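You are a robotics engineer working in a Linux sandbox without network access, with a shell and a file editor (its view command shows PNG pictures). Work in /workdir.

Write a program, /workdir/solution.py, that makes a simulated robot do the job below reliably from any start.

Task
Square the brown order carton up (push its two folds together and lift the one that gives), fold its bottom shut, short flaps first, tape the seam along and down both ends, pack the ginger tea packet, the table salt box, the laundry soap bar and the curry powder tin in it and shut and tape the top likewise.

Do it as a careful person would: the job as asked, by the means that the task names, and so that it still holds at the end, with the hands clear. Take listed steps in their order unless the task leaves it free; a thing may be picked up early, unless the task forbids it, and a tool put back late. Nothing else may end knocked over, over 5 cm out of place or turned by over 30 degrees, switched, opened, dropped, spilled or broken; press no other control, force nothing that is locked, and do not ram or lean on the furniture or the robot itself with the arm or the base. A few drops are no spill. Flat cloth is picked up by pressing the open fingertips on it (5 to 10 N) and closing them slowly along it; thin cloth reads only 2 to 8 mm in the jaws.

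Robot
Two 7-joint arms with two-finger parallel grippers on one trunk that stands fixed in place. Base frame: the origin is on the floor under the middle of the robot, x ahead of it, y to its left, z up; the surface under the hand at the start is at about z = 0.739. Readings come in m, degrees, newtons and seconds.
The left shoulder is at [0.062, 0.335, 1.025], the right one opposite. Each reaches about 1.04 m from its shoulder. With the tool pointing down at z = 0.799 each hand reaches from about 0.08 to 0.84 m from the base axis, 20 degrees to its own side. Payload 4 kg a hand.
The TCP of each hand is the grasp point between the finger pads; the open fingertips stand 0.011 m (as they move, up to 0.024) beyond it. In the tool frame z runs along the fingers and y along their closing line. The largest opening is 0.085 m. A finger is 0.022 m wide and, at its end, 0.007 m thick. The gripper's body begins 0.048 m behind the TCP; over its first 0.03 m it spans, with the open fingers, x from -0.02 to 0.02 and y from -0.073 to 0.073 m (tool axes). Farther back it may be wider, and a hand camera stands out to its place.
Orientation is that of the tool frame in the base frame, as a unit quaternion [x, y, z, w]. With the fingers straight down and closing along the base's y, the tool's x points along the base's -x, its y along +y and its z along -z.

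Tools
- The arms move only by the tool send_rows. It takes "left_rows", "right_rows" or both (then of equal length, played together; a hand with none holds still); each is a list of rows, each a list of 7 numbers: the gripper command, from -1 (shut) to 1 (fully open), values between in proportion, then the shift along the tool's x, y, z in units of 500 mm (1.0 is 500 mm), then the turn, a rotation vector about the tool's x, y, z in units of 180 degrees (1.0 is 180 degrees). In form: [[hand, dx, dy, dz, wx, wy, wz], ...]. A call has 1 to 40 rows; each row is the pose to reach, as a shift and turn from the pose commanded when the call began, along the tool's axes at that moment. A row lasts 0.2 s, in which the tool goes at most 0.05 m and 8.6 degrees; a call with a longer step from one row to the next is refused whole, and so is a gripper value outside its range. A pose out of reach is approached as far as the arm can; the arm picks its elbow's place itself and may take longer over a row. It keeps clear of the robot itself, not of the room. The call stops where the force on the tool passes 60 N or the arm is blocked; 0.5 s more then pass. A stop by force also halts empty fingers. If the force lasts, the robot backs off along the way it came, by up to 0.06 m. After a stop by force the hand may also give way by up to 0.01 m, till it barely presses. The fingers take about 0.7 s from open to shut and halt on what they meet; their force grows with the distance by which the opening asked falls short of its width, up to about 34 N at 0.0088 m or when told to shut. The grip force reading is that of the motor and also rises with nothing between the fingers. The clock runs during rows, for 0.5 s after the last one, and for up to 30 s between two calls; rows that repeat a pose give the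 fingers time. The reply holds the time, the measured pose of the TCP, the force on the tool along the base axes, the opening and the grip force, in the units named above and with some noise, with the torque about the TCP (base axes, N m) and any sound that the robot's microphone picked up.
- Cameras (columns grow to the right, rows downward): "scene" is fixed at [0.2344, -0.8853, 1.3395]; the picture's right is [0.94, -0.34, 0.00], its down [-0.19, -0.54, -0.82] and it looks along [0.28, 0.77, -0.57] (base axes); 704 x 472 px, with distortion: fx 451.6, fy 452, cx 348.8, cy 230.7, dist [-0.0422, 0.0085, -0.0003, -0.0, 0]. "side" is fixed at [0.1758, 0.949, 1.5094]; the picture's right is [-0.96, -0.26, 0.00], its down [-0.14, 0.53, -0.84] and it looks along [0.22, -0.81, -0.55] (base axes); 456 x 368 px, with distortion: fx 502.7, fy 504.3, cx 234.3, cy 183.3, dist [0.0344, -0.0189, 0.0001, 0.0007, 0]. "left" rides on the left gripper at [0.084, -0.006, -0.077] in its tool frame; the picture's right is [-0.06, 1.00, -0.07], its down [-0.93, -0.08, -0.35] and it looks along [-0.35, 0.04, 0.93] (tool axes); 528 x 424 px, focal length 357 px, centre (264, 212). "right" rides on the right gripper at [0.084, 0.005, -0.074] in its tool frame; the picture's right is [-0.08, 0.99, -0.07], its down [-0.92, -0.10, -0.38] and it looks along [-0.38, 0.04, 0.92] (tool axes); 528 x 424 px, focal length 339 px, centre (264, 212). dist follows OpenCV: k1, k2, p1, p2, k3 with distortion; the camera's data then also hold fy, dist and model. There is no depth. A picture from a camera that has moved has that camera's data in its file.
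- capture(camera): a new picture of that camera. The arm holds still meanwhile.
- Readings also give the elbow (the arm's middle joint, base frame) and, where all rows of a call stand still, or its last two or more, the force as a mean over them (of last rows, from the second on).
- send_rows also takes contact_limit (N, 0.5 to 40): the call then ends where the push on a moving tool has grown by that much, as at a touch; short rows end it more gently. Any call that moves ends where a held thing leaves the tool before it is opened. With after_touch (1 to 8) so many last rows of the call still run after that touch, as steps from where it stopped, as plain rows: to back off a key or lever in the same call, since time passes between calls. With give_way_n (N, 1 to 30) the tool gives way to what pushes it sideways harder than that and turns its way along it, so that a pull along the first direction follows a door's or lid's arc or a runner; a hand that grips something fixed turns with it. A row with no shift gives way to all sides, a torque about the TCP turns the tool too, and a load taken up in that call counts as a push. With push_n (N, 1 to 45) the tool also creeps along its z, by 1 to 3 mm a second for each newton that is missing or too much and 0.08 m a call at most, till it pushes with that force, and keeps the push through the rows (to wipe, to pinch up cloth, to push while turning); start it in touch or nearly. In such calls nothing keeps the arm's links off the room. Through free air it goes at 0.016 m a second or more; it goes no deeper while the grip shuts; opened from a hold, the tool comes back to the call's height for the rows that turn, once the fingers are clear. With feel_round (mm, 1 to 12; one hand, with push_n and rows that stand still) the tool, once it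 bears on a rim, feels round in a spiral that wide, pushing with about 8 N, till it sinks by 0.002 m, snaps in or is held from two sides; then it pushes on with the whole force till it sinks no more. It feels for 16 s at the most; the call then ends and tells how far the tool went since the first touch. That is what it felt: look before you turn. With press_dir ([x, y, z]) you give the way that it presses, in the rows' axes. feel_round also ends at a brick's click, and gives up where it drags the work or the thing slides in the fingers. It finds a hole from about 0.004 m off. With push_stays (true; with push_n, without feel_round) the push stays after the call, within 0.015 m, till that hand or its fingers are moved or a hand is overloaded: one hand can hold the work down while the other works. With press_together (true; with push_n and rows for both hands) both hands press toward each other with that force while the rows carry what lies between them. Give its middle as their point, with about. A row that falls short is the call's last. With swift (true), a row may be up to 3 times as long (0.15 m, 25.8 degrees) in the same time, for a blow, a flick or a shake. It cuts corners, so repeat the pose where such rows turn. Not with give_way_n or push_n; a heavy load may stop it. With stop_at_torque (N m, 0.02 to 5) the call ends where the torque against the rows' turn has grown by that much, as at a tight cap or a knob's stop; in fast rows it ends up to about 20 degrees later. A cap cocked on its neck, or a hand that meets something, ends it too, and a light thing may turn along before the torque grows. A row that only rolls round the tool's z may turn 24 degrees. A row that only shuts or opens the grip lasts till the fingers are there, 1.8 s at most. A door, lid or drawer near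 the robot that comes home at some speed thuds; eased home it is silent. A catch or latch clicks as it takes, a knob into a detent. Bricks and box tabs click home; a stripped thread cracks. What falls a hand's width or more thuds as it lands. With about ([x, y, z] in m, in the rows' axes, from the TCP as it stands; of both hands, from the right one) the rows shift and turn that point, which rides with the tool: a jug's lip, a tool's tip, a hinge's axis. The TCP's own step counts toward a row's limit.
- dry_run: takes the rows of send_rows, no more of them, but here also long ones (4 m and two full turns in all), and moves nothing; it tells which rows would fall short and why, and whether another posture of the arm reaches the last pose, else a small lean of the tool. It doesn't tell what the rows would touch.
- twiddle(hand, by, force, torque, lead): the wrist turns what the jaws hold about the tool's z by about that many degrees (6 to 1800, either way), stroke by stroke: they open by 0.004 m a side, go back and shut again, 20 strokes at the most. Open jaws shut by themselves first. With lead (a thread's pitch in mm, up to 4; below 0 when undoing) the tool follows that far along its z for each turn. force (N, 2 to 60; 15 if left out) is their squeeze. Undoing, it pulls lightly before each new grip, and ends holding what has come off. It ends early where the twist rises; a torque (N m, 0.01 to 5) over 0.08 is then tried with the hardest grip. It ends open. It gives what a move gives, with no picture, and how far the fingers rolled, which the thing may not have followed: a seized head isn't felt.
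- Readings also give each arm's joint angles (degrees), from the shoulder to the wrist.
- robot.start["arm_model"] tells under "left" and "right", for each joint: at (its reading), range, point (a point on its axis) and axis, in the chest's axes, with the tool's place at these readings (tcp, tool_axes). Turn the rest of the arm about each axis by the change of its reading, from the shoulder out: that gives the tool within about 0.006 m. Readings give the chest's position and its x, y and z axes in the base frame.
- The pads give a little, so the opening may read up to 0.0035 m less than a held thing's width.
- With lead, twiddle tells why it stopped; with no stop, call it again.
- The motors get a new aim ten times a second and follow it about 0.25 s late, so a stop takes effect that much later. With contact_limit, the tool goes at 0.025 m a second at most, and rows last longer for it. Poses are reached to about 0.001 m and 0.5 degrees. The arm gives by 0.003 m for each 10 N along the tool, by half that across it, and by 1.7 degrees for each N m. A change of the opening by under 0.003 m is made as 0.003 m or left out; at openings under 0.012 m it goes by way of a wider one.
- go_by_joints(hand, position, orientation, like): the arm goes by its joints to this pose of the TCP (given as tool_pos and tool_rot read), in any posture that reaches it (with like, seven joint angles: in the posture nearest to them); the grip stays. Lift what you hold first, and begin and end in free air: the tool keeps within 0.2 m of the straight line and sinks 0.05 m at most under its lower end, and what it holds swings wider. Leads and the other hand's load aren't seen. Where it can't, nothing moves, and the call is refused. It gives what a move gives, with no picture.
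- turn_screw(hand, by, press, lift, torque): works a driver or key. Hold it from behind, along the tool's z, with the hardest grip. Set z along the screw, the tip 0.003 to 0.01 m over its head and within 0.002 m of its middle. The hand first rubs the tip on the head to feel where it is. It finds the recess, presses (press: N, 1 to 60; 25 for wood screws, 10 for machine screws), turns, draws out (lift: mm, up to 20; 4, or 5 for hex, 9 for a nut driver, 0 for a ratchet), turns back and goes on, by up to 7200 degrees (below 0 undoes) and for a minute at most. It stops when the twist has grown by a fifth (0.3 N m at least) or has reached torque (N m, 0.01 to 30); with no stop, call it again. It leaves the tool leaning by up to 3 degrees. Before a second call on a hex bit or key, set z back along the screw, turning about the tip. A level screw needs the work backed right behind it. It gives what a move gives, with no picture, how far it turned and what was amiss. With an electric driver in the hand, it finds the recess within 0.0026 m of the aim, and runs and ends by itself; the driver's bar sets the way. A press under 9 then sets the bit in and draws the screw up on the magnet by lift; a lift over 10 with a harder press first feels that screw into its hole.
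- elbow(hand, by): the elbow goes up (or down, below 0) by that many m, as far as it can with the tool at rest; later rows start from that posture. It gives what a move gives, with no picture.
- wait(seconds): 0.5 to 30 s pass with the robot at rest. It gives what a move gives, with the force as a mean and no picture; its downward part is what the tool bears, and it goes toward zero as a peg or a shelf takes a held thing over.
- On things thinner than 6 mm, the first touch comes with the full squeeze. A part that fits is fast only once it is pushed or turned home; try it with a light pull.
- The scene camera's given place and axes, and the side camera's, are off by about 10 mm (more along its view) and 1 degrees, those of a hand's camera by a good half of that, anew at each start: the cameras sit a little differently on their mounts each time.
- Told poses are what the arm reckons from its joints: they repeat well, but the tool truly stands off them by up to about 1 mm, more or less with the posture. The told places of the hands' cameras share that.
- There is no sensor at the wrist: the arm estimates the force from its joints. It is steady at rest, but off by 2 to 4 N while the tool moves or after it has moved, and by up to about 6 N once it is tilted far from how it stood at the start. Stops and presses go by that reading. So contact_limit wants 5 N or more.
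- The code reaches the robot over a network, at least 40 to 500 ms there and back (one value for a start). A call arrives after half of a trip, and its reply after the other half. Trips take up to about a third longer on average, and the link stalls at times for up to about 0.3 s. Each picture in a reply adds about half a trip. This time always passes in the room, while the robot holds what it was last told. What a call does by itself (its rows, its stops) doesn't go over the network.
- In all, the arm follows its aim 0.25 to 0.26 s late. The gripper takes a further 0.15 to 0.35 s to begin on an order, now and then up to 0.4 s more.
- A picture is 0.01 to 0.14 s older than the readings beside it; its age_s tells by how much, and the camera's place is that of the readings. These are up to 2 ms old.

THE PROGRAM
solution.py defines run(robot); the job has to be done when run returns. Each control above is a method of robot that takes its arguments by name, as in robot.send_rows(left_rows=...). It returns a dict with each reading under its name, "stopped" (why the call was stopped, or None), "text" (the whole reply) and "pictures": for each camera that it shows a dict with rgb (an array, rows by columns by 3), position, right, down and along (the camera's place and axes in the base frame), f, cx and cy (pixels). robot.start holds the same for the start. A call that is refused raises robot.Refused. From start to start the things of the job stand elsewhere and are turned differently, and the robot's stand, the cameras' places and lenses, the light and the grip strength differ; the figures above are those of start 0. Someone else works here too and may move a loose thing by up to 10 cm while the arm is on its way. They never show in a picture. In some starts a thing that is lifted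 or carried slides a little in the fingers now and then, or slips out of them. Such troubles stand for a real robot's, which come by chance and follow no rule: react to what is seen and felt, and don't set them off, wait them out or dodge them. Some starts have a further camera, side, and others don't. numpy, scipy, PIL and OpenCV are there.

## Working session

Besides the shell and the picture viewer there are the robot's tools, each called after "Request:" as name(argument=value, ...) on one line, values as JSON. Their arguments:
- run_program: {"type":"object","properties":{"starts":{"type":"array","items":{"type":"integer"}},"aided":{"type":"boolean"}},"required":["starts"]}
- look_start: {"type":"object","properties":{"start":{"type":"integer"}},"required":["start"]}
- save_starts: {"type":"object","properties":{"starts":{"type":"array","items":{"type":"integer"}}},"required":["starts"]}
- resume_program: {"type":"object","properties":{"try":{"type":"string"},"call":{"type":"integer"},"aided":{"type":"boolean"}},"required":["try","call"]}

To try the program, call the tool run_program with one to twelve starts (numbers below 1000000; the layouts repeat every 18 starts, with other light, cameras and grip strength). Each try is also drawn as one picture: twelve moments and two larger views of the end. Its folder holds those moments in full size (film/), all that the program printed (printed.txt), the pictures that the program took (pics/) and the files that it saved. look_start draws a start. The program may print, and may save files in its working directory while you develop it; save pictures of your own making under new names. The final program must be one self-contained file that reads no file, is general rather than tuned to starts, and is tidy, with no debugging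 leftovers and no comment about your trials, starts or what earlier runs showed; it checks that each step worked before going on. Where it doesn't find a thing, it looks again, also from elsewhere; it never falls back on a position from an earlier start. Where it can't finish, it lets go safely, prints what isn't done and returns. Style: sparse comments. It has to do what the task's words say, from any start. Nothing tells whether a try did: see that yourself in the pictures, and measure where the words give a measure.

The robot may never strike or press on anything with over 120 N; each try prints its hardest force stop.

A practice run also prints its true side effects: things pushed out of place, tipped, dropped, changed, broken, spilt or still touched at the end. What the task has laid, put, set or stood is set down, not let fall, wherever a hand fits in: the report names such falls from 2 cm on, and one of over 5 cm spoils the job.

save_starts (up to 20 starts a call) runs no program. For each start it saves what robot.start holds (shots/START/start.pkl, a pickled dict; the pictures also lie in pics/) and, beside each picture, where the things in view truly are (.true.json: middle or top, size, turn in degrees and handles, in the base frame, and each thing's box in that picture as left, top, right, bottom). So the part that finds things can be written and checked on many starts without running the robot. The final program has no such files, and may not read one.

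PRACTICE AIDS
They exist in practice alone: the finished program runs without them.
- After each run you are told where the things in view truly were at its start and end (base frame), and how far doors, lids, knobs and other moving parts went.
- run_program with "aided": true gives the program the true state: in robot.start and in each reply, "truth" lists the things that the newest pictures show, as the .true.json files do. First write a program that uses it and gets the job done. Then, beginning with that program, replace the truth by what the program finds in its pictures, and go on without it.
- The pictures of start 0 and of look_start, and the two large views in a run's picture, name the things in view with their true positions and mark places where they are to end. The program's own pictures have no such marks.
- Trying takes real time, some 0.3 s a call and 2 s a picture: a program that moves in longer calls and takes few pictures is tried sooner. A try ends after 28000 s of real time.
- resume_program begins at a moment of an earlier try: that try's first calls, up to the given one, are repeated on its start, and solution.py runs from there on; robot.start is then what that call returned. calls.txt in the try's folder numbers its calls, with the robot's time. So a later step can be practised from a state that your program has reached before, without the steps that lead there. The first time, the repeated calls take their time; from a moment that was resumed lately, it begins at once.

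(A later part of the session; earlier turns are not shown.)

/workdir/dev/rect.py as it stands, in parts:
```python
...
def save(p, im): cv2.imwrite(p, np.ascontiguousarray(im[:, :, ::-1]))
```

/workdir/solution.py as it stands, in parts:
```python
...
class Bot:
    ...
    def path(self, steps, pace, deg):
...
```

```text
truly, at the start (base frame, m): brown order carton middle [0.483, -0.032, 0.75], turned -66.0 degrees; ginger tea packet middle [0.506, 0.148, 0.766], turned -99.0 degrees; brown order carton inside top [0.442, -0.05, 0.827], turned -66.0 degrees; table salt box middle [0.392, 0.275, 0.768], turned -169.0 degrees; laundry soap bar middle [0.379, 0.134, 0.765], turned 85.0 degrees; curry powder tin middle [0.585, 0.317, 0.769], turned 80.0 degrees; brown order carton back bottom flap middle [0.462, -0.205, 0.759], turned to 0.0 degrees (shut 90.0, open 0.0); brown order carton front bottom flap middle [0.402, -0.067, 0.75], turned to 0.0 degrees (shut 90.0, open 0.0); brown order carton back wall middle [0.543, -0.169, 0.759], turned to 178.0 degrees (shut 90.0, open 0.0); brown order carton left bottom flap middle [0.393, -0.038, 0.757], turned to 0.0 degrees (shut 90.0, open 0.0); brown order carton right bottom flap middle [0.478, -0.231, 0.753], turned to -0.0 degrees (shut 90.0, open 0.0); brown order carton left wall middle [0.471, -0.004, 0.757], turned to 2.0 degrees (shut 90.0, open 0.0); brown order carton right wall middle [0.556, -0.196, 0.753], turned to 2.0 degrees (shut 90.0, open 0.0); brown order carton back top flap middle [0.625, -0.133, 0.759], turned to 0.0 degrees (shut 90.0, open 0.0); brown order carton front top flap middle [0.564, 0.004, 0.75], turned to 0.0 degrees (shut 90.0, open 0.0); brown order carton left top flap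 middle [0.548, 0.03, 0.757], turned to 0.0 degrees (shut 90.0, open 0.0)
truly, at the end (base frame, m): brown order carton middle [0.464, 0.074, 0.801], turned 19.0 degrees; ginger tea packet middle [0.454, -0.012, 0.773], turned -71.0 degrees; brown order carton inside top [0.489, 0.001, 0.756], turned 19.0 degrees; table salt box middle [0.453, -0.009, 0.811], turned 109.0 degrees; laundry soap bar middle [0.526, 0.013, 0.772], turned 110.0 degrees; curry powder tin middle [0.526, 0.012, 0.81], turned 90.0 degrees; brown order carton back top flap middle [0.504, -0.035, 0.851], turned to 90.2 degrees (shut 90.0, open 0.0); brown order carton front top flap middle [0.476, 0.038, 0.851], turned to 90.3 degrees (shut 90.0, open 0.0); brown order carton left top flap middle [0.425, -0.021, 0.848], turned to 90.0 degrees (shut 90.0, open 0.0); brown order carton right top flap middle [0.555, 0.023, 0.848], turned to 90.0 degrees (shut 90.0, open 0.0); brown order carton back wall middle [0.516, -0.071, 0.801], turned to 91.0 degrees (shut 90.0, open 0.0); brown order carton left wall middle [0.389, -0.034, 0.801], turned to 89.0 degrees (shut 90.0, open 0.0); brown order carton right wall middle [0.591, 0.036, 0.801], turned to 89.0 degrees (shut 90.0, open 0.0); brown order carton back bottom flap middle [0.504, -0.035, 0.75], turned to 90.0 degrees (shut 90.0, open 0.0); brown order carton left bottom flap middle [0.425, -0.021, 0.754], turned to 89.7 degrees (shut 90.0, open 0.0); brown order carton front bottom flap middle [0.476, 0.038, 0.75], turned to 90.0 degrees (shut 90.0, open 0.0)
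truly, parts that move: brown order carton back bottom flap turns from 90 (shut) to 0 (open) degrees: 0 at the start, 0 to 90.3 on the way, 90 at the end; brown order carton front bottom flap turns from 90 (shut) to 0 (open) degrees: 0 at the start, 0 to 90.6 on the way, 90 at the end; brown order carton back wall turns from 90 (shut) to 0 (open) degrees: 178 at the start, 47 to 178 on the way, 91 at the end; brown order carton left bottom flap turns from 90 (shut) to 0 (open) degrees: 0 at the start, -0.1 to 94.2 on the way, 89.7 at the end; brown order carton right bottom flap turns from 90 (shut) to 0 (open) degrees: -0 at the start, -0.3 to 94.6 on the way, 89.7 at the end; brown order carton left wall turns from 90 (shut) to 0 (open) degrees: 2 at the start, 2 to 133 on the way, 89 at the end; brown order carton right wall turns from 90 (shut) to 0 (open) degrees: 2 at the start, 2 to 133 on the way, 89 at the end; brown order carton back top flap turns from 90 (shut) to 0 (open) degrees: 0 at the start, -79.7 to 90.3 on the way, 90.2 at the end
The carton is packed and sealed.

start 3092: the program ran to its end; ended at 1207 s after 498 calls; force stops 0; side effects: none; picture: runs/102_start3092/film.png
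truly, at the start (base frame, m): brown order carton middle [0.524, -0.171, 0.737], turned -125.0 degrees; ginger tea packet middle [0.353, 0.266, 0.753], turned -102.0 degrees; brown order carton inside top [0.488, -0.146, 0.814], turned -125.0 degrees; table salt box middle [0.385, 0.049, 0.755], turned -117.0 degrees; laundry soap bar middle [0.555, 0.195, 0.752], turned -160.0 degrees; curry powder tin middle [0.498, 0.088, 0.756], turned 49.0 degrees; brown order carton left wall middle [0.541, -0.147, 0.743], turned to 2.0 degrees (shut 90.0, open 0.0); brown order carton back wall middle [0.438, -0.294, 0.746], turned to 178.0 degrees (shut 90.0, open 0.0); brown order carton left top flap middle [0.611, -0.196, 0.743], turned to 0.0 degrees (shut 90.0, open 0.0); brown order carton front top flap middle [0.597, -0.222, 0.737], turned to 0.0 degrees (shut 90.0, open 0.0); brown order carton left bottom flap middle [0.472, -0.098, 0.743], turned to 0.0 degrees (shut 90.0, open 0.0); brown order carton front bottom flap middle [0.451, -0.12, 0.737], turned to 0.0 degrees (shut 90.0, open 0.0); brown order carton back top flap middle [0.51, -0.345, 0.746], turned to 0.0 degrees (shut 90.0, open 0.0); brown order carton back bottom flap middle [0.365, -0.243, 0.746], turned to 0.0 degrees (shut 90.0, open 0.0); brown order carton right wall middle [0.42, -0.319, 0.739], turned to 2.0 degrees (shut 90.0, open 0.0); brown order carton right top flap middle [0.49, -0.367, 0.739], turned to -0.0 degrees (shut 90.0, open 0.0)
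truly, at the end (base frame, m): brown order carton middle [0.477, -0.064, 0.787], turned 13.0 degrees; ginger tea packet middle [0.458, -0.147, 0.76], turned -77.0 degrees; brown order carton inside top [0.494, -0.139, 0.743], turned 13.0 degrees; table salt box middle [0.457, -0.148, 0.798], turned 103.0 degrees; laundry soap bar middle [0.532, -0.131, 0.759], turned 103.0 degrees; curry powder tin middle [0.534, -0.13, 0.797], turned -29.0 degrees; brown order carton front top flap middle [0.485, -0.101, 0.838], turned to 90.3 degrees (shut 90.0, open 0.0); brown order carton back top flap middle [0.505, -0.176, 0.838], turned to 90.3 degrees (shut 90.0, open 0.0); brown order carton left top flap middle [0.428, -0.153, 0.834], turned to 90.0 degrees (shut 90.0, open 0.0); brown order carton right top flap middle [0.562, -0.124, 0.834], turned to 90.0 degrees (shut 90.0, open 0.0); brown order carton back wall middle [0.513, -0.213, 0.787], turned to 91.0 degrees (shut 90.0, open 0.0); brown order carton left wall middle [0.391, -0.163, 0.787], turned to 89.0 degrees (shut 90.0, open 0.0); brown order carton right wall middle [0.599, -0.115, 0.787], turned to 89.0 degrees (shut 90.0, open 0.0); brown order carton front bottom flap middle [0.485, -0.101, 0.737], turned to 90.0 degrees (shut 90.0, open 0.0); brown order carton back bottom flap middle [0.505, -0.176, 0.737], turned to 90.0 degrees (shut 90.0, open 0.0); brown order carton right bottom flap middle [0.562, -0.124, 0.741], turned to 89.7 degrees (shut 90.0, open 0.0)
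truly, parts that move: brown order carton left wall turns from 90 (shut) to 0 (open) degrees: 2 at the start, 2 to 133.2 on the way, 89 at the end; brown order carton back wall turns from 90 (shut) to 0 (open) degrees: 178 at the start, 46.8 to 178 on the way, 91 at the end; brown order carton left top flap turns from 90 (shut) to 0 (open) degrees: 0 at the start, -1.6 to 96.9 on the way, 90 at the end; brown order carton front top flap turns from 90 (shut) to 0 (open) degrees: 0 at the start, -79.2 to 90.6 on the way, 90.3 at the end; brown order carton left bottom flap turns from 90 (shut) to 0 (open) degrees: 0 at the start, -0.1 to 94.5 on the way, 89.7 at the end; brown order carton front bottom flap turns from 90 (shut) to 0 (open) degrees: 0 at the start, 0 to 90.5 on the way, 90 at the end; brown order carton back top flap turns from 90 (shut) to 0 (open) degrees: 0 at the start, -79.9 to 90.3 on the way, 90.3 at the end; brown order carton back bottom flap turns from 90 (shut) to 0 (open) degrees: 0 at the start, 0 to 90.3 on the way, 90 at the end
The carton is packed and sealed.

start 3093: the program ran to its end; ended at 1389 s after 554 calls; force stops 0; side effects: none; picture: runs/102_start3093/film.png
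truly, at the start (base frame, m): brown order carton middle [0.342, -0.182, 0.741], turned -86.0 degrees; ginger tea packet middle [0.374, 0.031, 0.757], turned -156.0 degrees; brown order carton inside top [0.298, -0.185, 0.817], turned -86.0 degrees; table salt box middle [0.616, 0.056, 0.759], turned -158.0 degrees; laundry soap bar middle [0.609, -0.103, 0.756], turned 138.0 degrees; curry powder tin middle [0.531, 0.152, 0.76], turned 163.0 degrees; brown order carton right top flap middle [0.439, -0.356, 0.743], turned to -0.0 degrees (shut 90.0, open 0.0); brown order carton back top flap middle [0.441, -0.326, 0.75], turned to 0.0 degrees (shut 90.0, open 0.0); brown order carton right wall middle [0.355, -0.362, 0.743], turned to 2.0 degrees (shut 90.0, open 0.0); brown order carton back wall middle [0.353, -0.332, 0.75], turned to 178.0 degrees (shut 90.0, open 0.0); carton leaflet middle [0.774, -0.296, 0.872], turned -107.0 degrees; brown order carton right bottom flap middle [0.27, -0.368, 0.743], turned to -0.0 degrees (shut 90.0, open 0.0); red tape gun middle [0.4, -0.662, 0.768], turned -14.0 degrees; brown order carton back bottom flap middle [0.264, -0.338, 0.75], turned to 0.0 degrees (shut 90.0, open 0.0); brown order carton front top flap middle [0.431, -0.176, 0.741], turned to 0.0 degrees (shut 90.0, open 0.0); brown order carton left top flap middle [0.425, -0.147, 0.747], turned to 0.0 degrees (shut 90.0, open 0.0)
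truly, at the end (base frame, m): brown order carton middle [0.485, -0.093, 0.791], turned 17.0 degrees; ginger tea packet middle [0.475, -0.176, 0.764], turned 108.0 degrees; brown order carton inside top [0.508, -0.166, 0.747], turned 17.0 degrees; table salt box middle [0.474, -0.179, 0.802], turned 108.0 degrees; laundry soap bar middle [0.546, -0.154, 0.763], turned 108.0 degrees; curry powder tin middle [0.547, -0.157, 0.801], turned -149.0 degrees; brown order carton front top flap middle [0.497, -0.129, 0.842], turned to 90.3 degrees (shut 90.0, open 0.0); brown order carton back top flap middle [0.522, -0.202, 0.842], turned to 90.2 degrees (shut 90.0, open 0.0); brown order carton left top flap middle [0.444, -0.186, 0.838], turned to 90.0 degrees (shut 90.0, open 0.0); brown order carton right top flap middle [0.575, -0.146, 0.838], turned to 90.0 degrees (shut 90.0, open 0.0); brown order carton back wall middle [0.534, -0.239, 0.791], turned to 91.0 degrees (shut 90.0, open 0.0); brown order carton left wall middle [0.408, -0.198, 0.791], turned to 89.0 degrees (shut 90.0, open 0.0); brown order carton right wall middle [0.611, -0.134, 0.791], turned to 89.0 degrees (shut 90.0, open 0.0); brown order carton front bottom flap middle [0.497, -0.129, 0.741], turned to 90.0 degrees (shut 90.0, open 0.0); brown order carton back bottom flap middle [0.522, -0.202, 0.741], turned to 90.0 degrees (shut 90.0, open 0.0); brown order carton left bottom flap middle [0.444, -0.186, 0.744], turned to 89.7 degrees (shut 90.0, open 0.0)
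truly, parts that move: brown order carton right top flap turns from 90 (shut) to 0 (open) degrees: -0 at the start, -1.5 to 95.5 on the way, 90 at the end; brown order carton back top flap turns from 90 (shut) to 0 (open) degrees: 0 at the start, -78.1 to 90.3 on the way, 90.2 at the end; brown order carton right wall turns from 90 (shut) to 0 (open) degrees: 2 at the start, 2 to 132.9 on the way, 89 at the end; brown order carton back wall turns from 90 (shut) to 0 (open) degrees: 178 at the start, 47.1 to 178 on the way, 91 at the end; brown order carton right bottom flap turns from 90 (shut) to 0 (open) degrees: -0 at the start, -0.4 to 94.3 on the way, 89.7 at the end; brown order carton back bottom flap turns from 90 (shut) to 0 (open) degrees: 0 at the start, 0 to 90.3 on the way, 90 at the end; brown order carton front top flap turns from 90 (shut) to 0 (open) degrees: 0 at the start, -77.6 to 90.6 on the way, 90.3 at the end; brown order carton left top flap turns from 90 (shut) to 0 (open) degrees: 0 at the start, -1.1 to 95.6 on the way, 90 at the end
The carton is packed and sealed.
```

```bash
cd /workdir; cat dev/tapes.py; python3 dev/tapes.py 102; cmp solution.py keep/final_v7.py && echo same
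```

```text
import sys,glob,os,cv2,numpy as np
rows=[]
for d in sorted(glob.glob(f'runs/{sys.argv[1]}_*')):
    ps=sorted(glob.glob(d+'/pics/*_left.png')+glob.glob(d+'/pics/*_right.png'))
    n=[int(os.path.basename(p).split('_')[0]) for p in ps]
    ks=[i+1 for i in range(3,len(ps)-1) if n[i+1]-n[i]>28 and all('right' in p for p in ps[i-3:i+1])]
    if not ks:
        print("no tape pictures in", d); continue
    k=ks[0]
    pick=[ps[k+3],ps[k+4],ps[k+5],ps[k+6],ps[-2],ps[-1]]
    ims=[]
    for p in pick:
        im=cv2.imread(p); h,w=im.shape[:2]
        im=cv2.resize(im[h//2-150:h//2+130,w//2-140:w//2+140],(250,250))
        im=np.clip(im*(120/max(im.mean(),1)),0,255).astype(np.uint8)
        cv2.putText(im,d[-4:]+' '+os.path.basename(p)[:-4],(3,14),0,0.45,(0,255,255),1)
        ims.append(im)
    rows.append(np.hstack(ims))
cv2.imwrite('dev/tapes_a.png',np.vstack(rows[:5]))
if rows[5:]: cv2.imwrite('dev/tapes_b.png',np.vstack(rows[5:]))
same
```

View /workdir/dev/tapes_a.png

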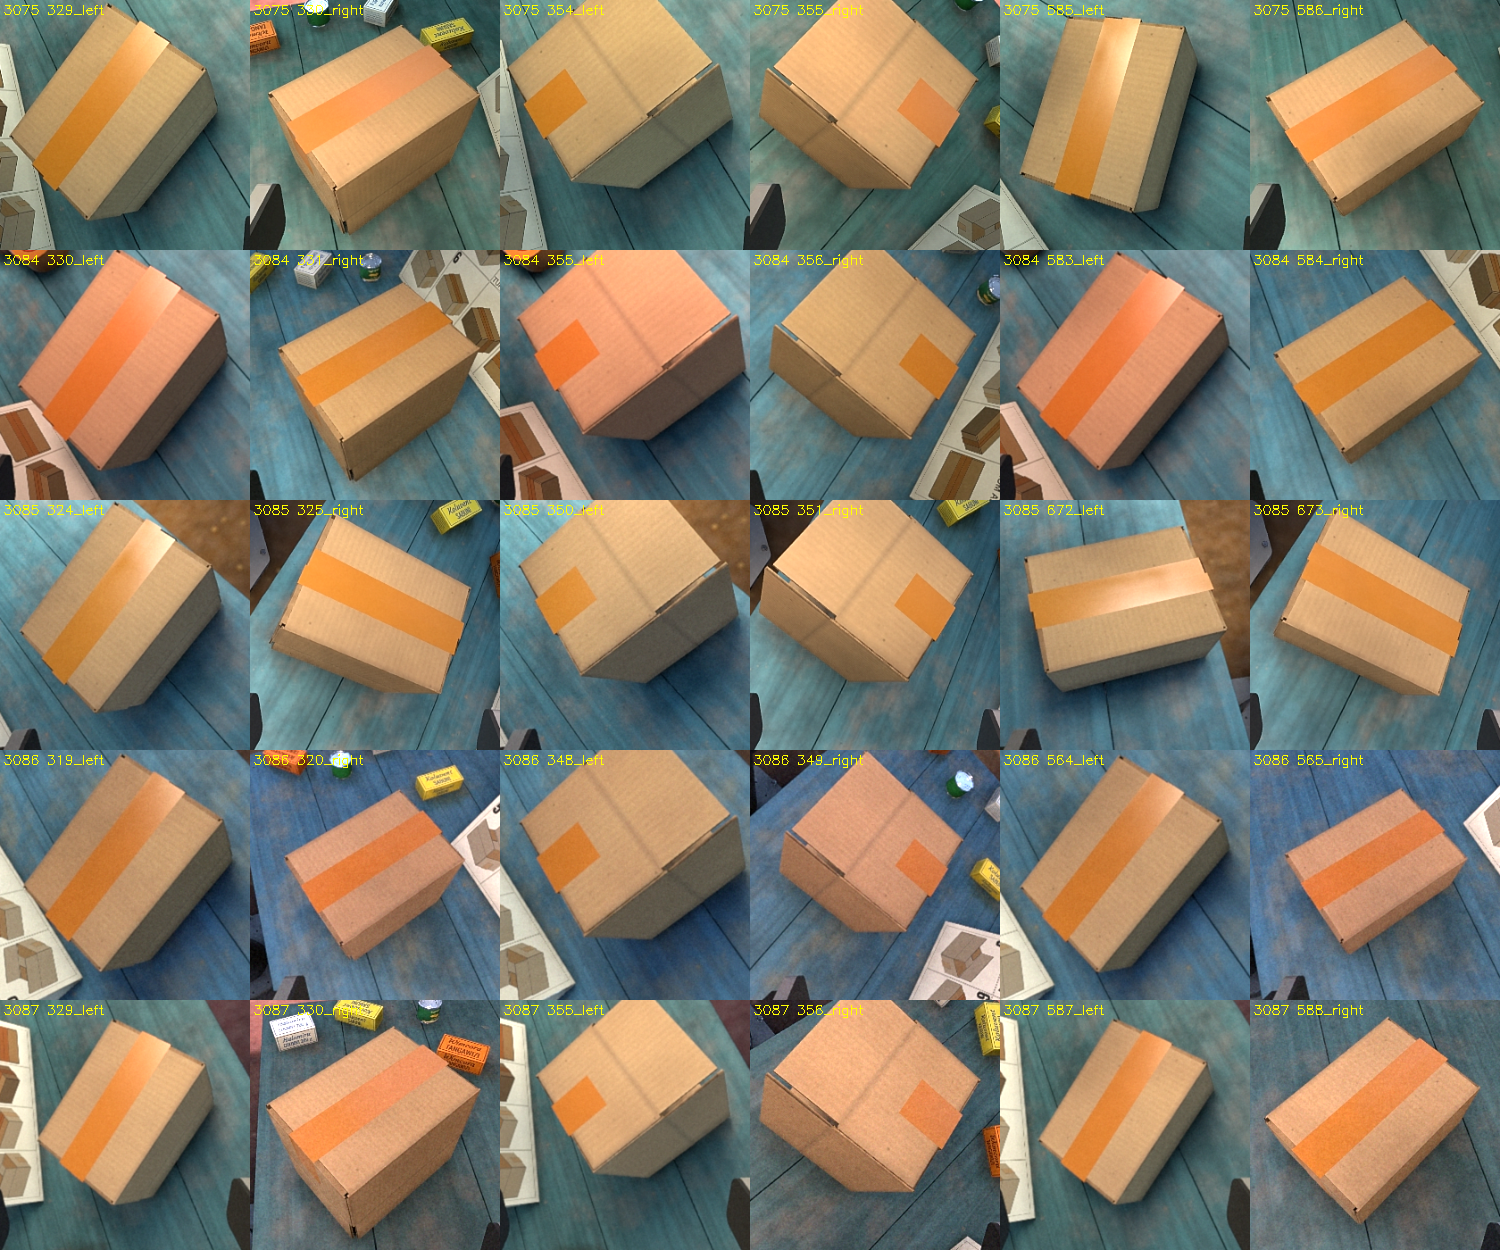

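View /workdir/dev/tapes_b.png

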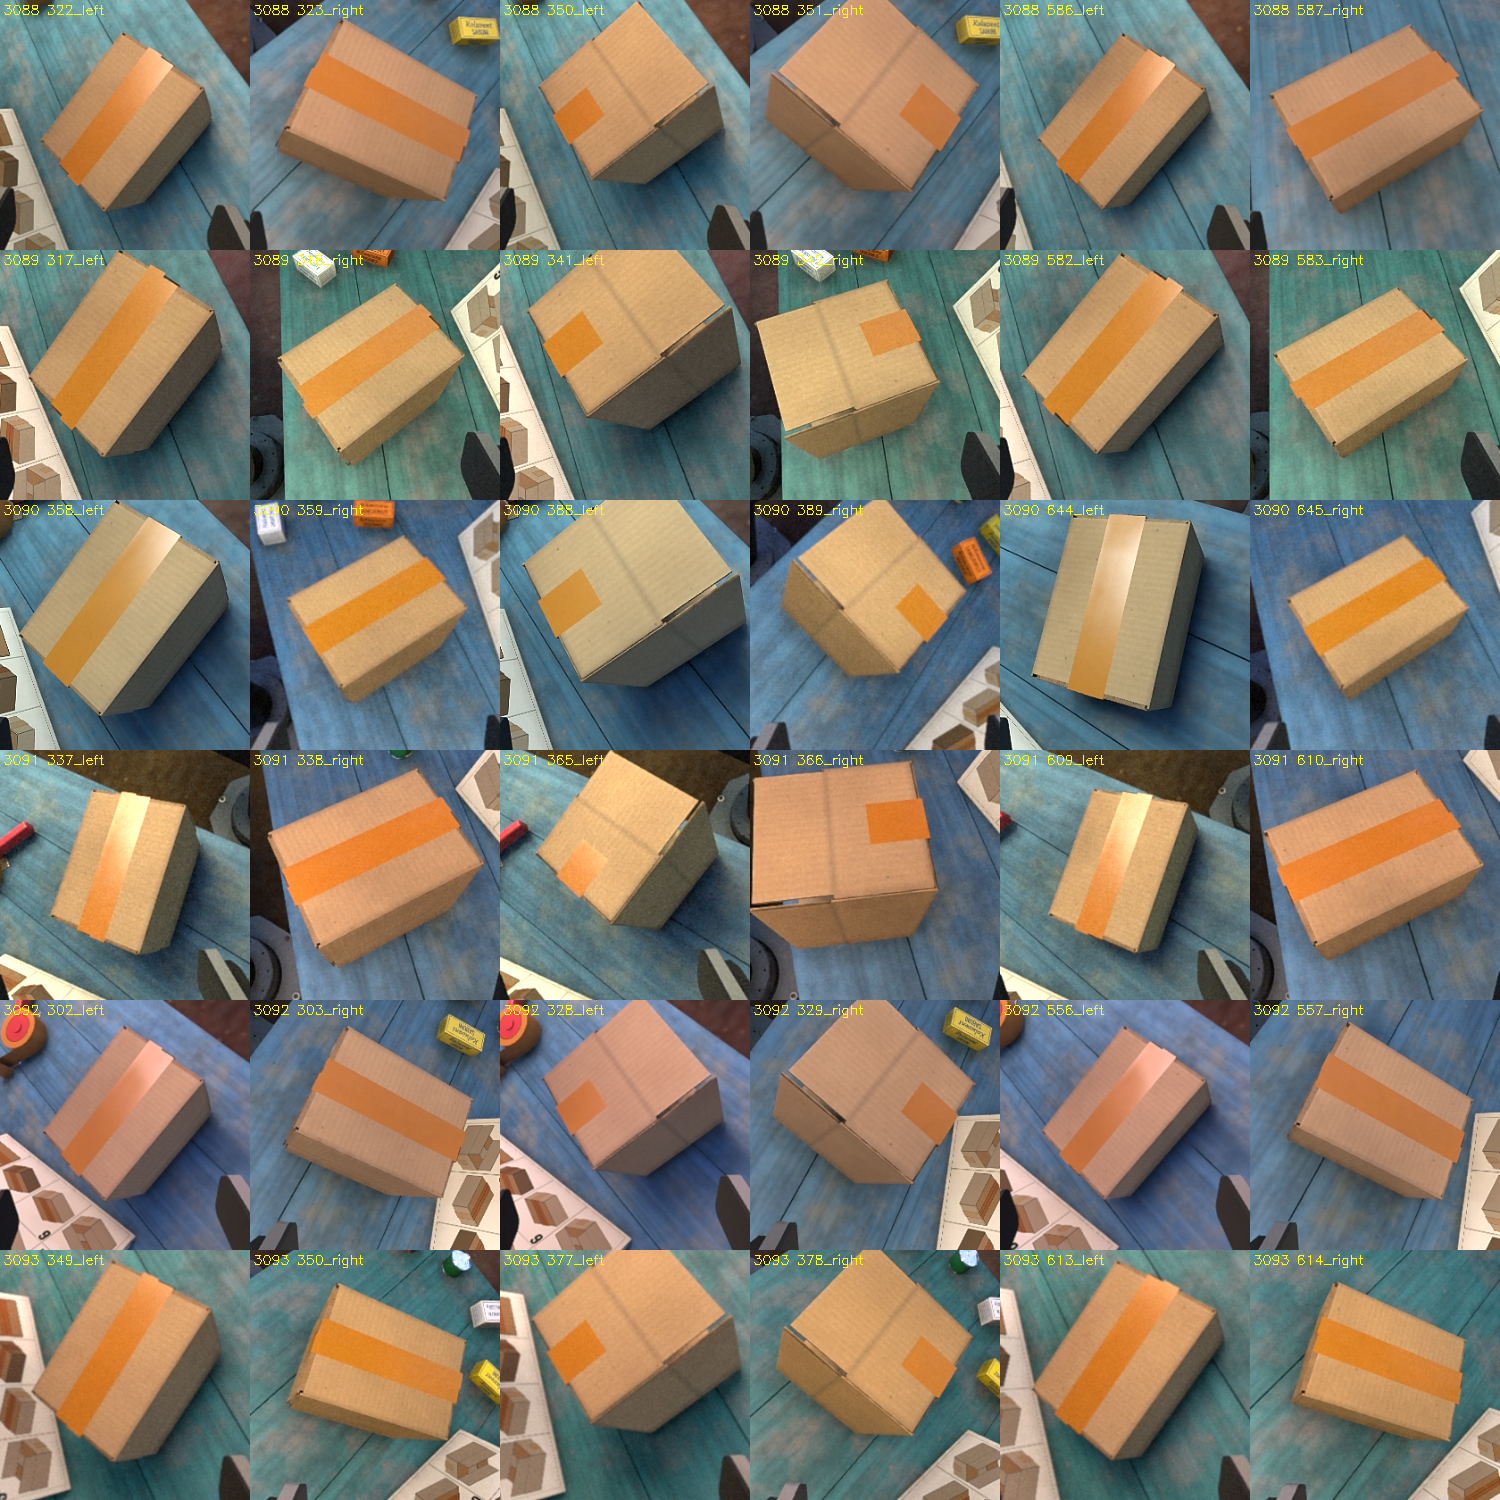

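```bash
cd /workdir; python3 -c "
from PIL import Image, ImageDraw
import glob,os
b=[f for f in sorted(glob.glob('runs/102_start3085/pics/*_right.png')) if int(os.path.basename(f)[:3])>500]
b=b[-20:]
W=Image.new('RGB',(5*220,4*176))
for i,f in enumerate(b):
    im=Image.open(f).convert('RGB').resize((220,176)); ImageDraw.Draw(im).text((2,2),os.path.basename(f)[:3],fill='yellow')
    W.paste(im,(i%5*220,i//5*176))
W.save('dev/m.png')"; grep -n -E "open\(|pickle|truth|print\(" solution.py | cut -c1-140
```

```text
1018:                print(f'Setback: {trouble}')
1739:            print(f'Could not {task} ({trouble}). Not done: ' + ', '.join(step[0] for step in steps[k:]) + '.')
1743:    print('The carton is packed and sealed.')
```

View /workdir/dev/m.png

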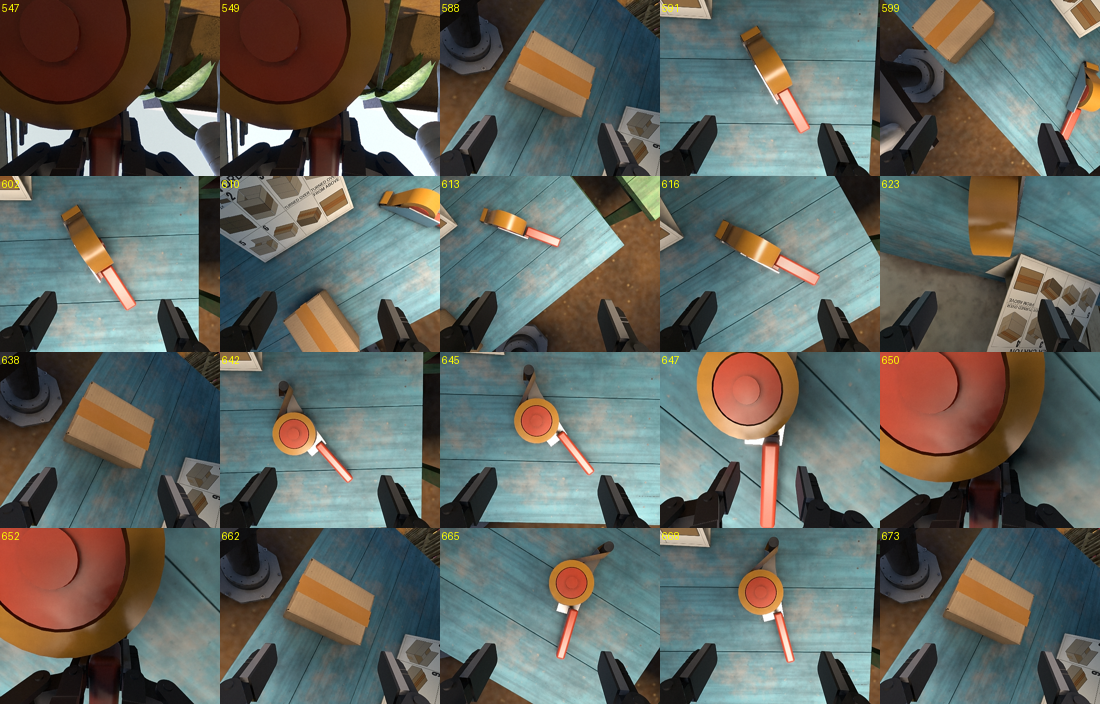

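```bash
cd /workdir && cmp solution.py runs/102_start3093/solution.py && cmp solution.py keep/final_v7.py && python3 -m py_compile solution.py && echo "same as tried, compiles"
```

```text
same as tried, compiles
```

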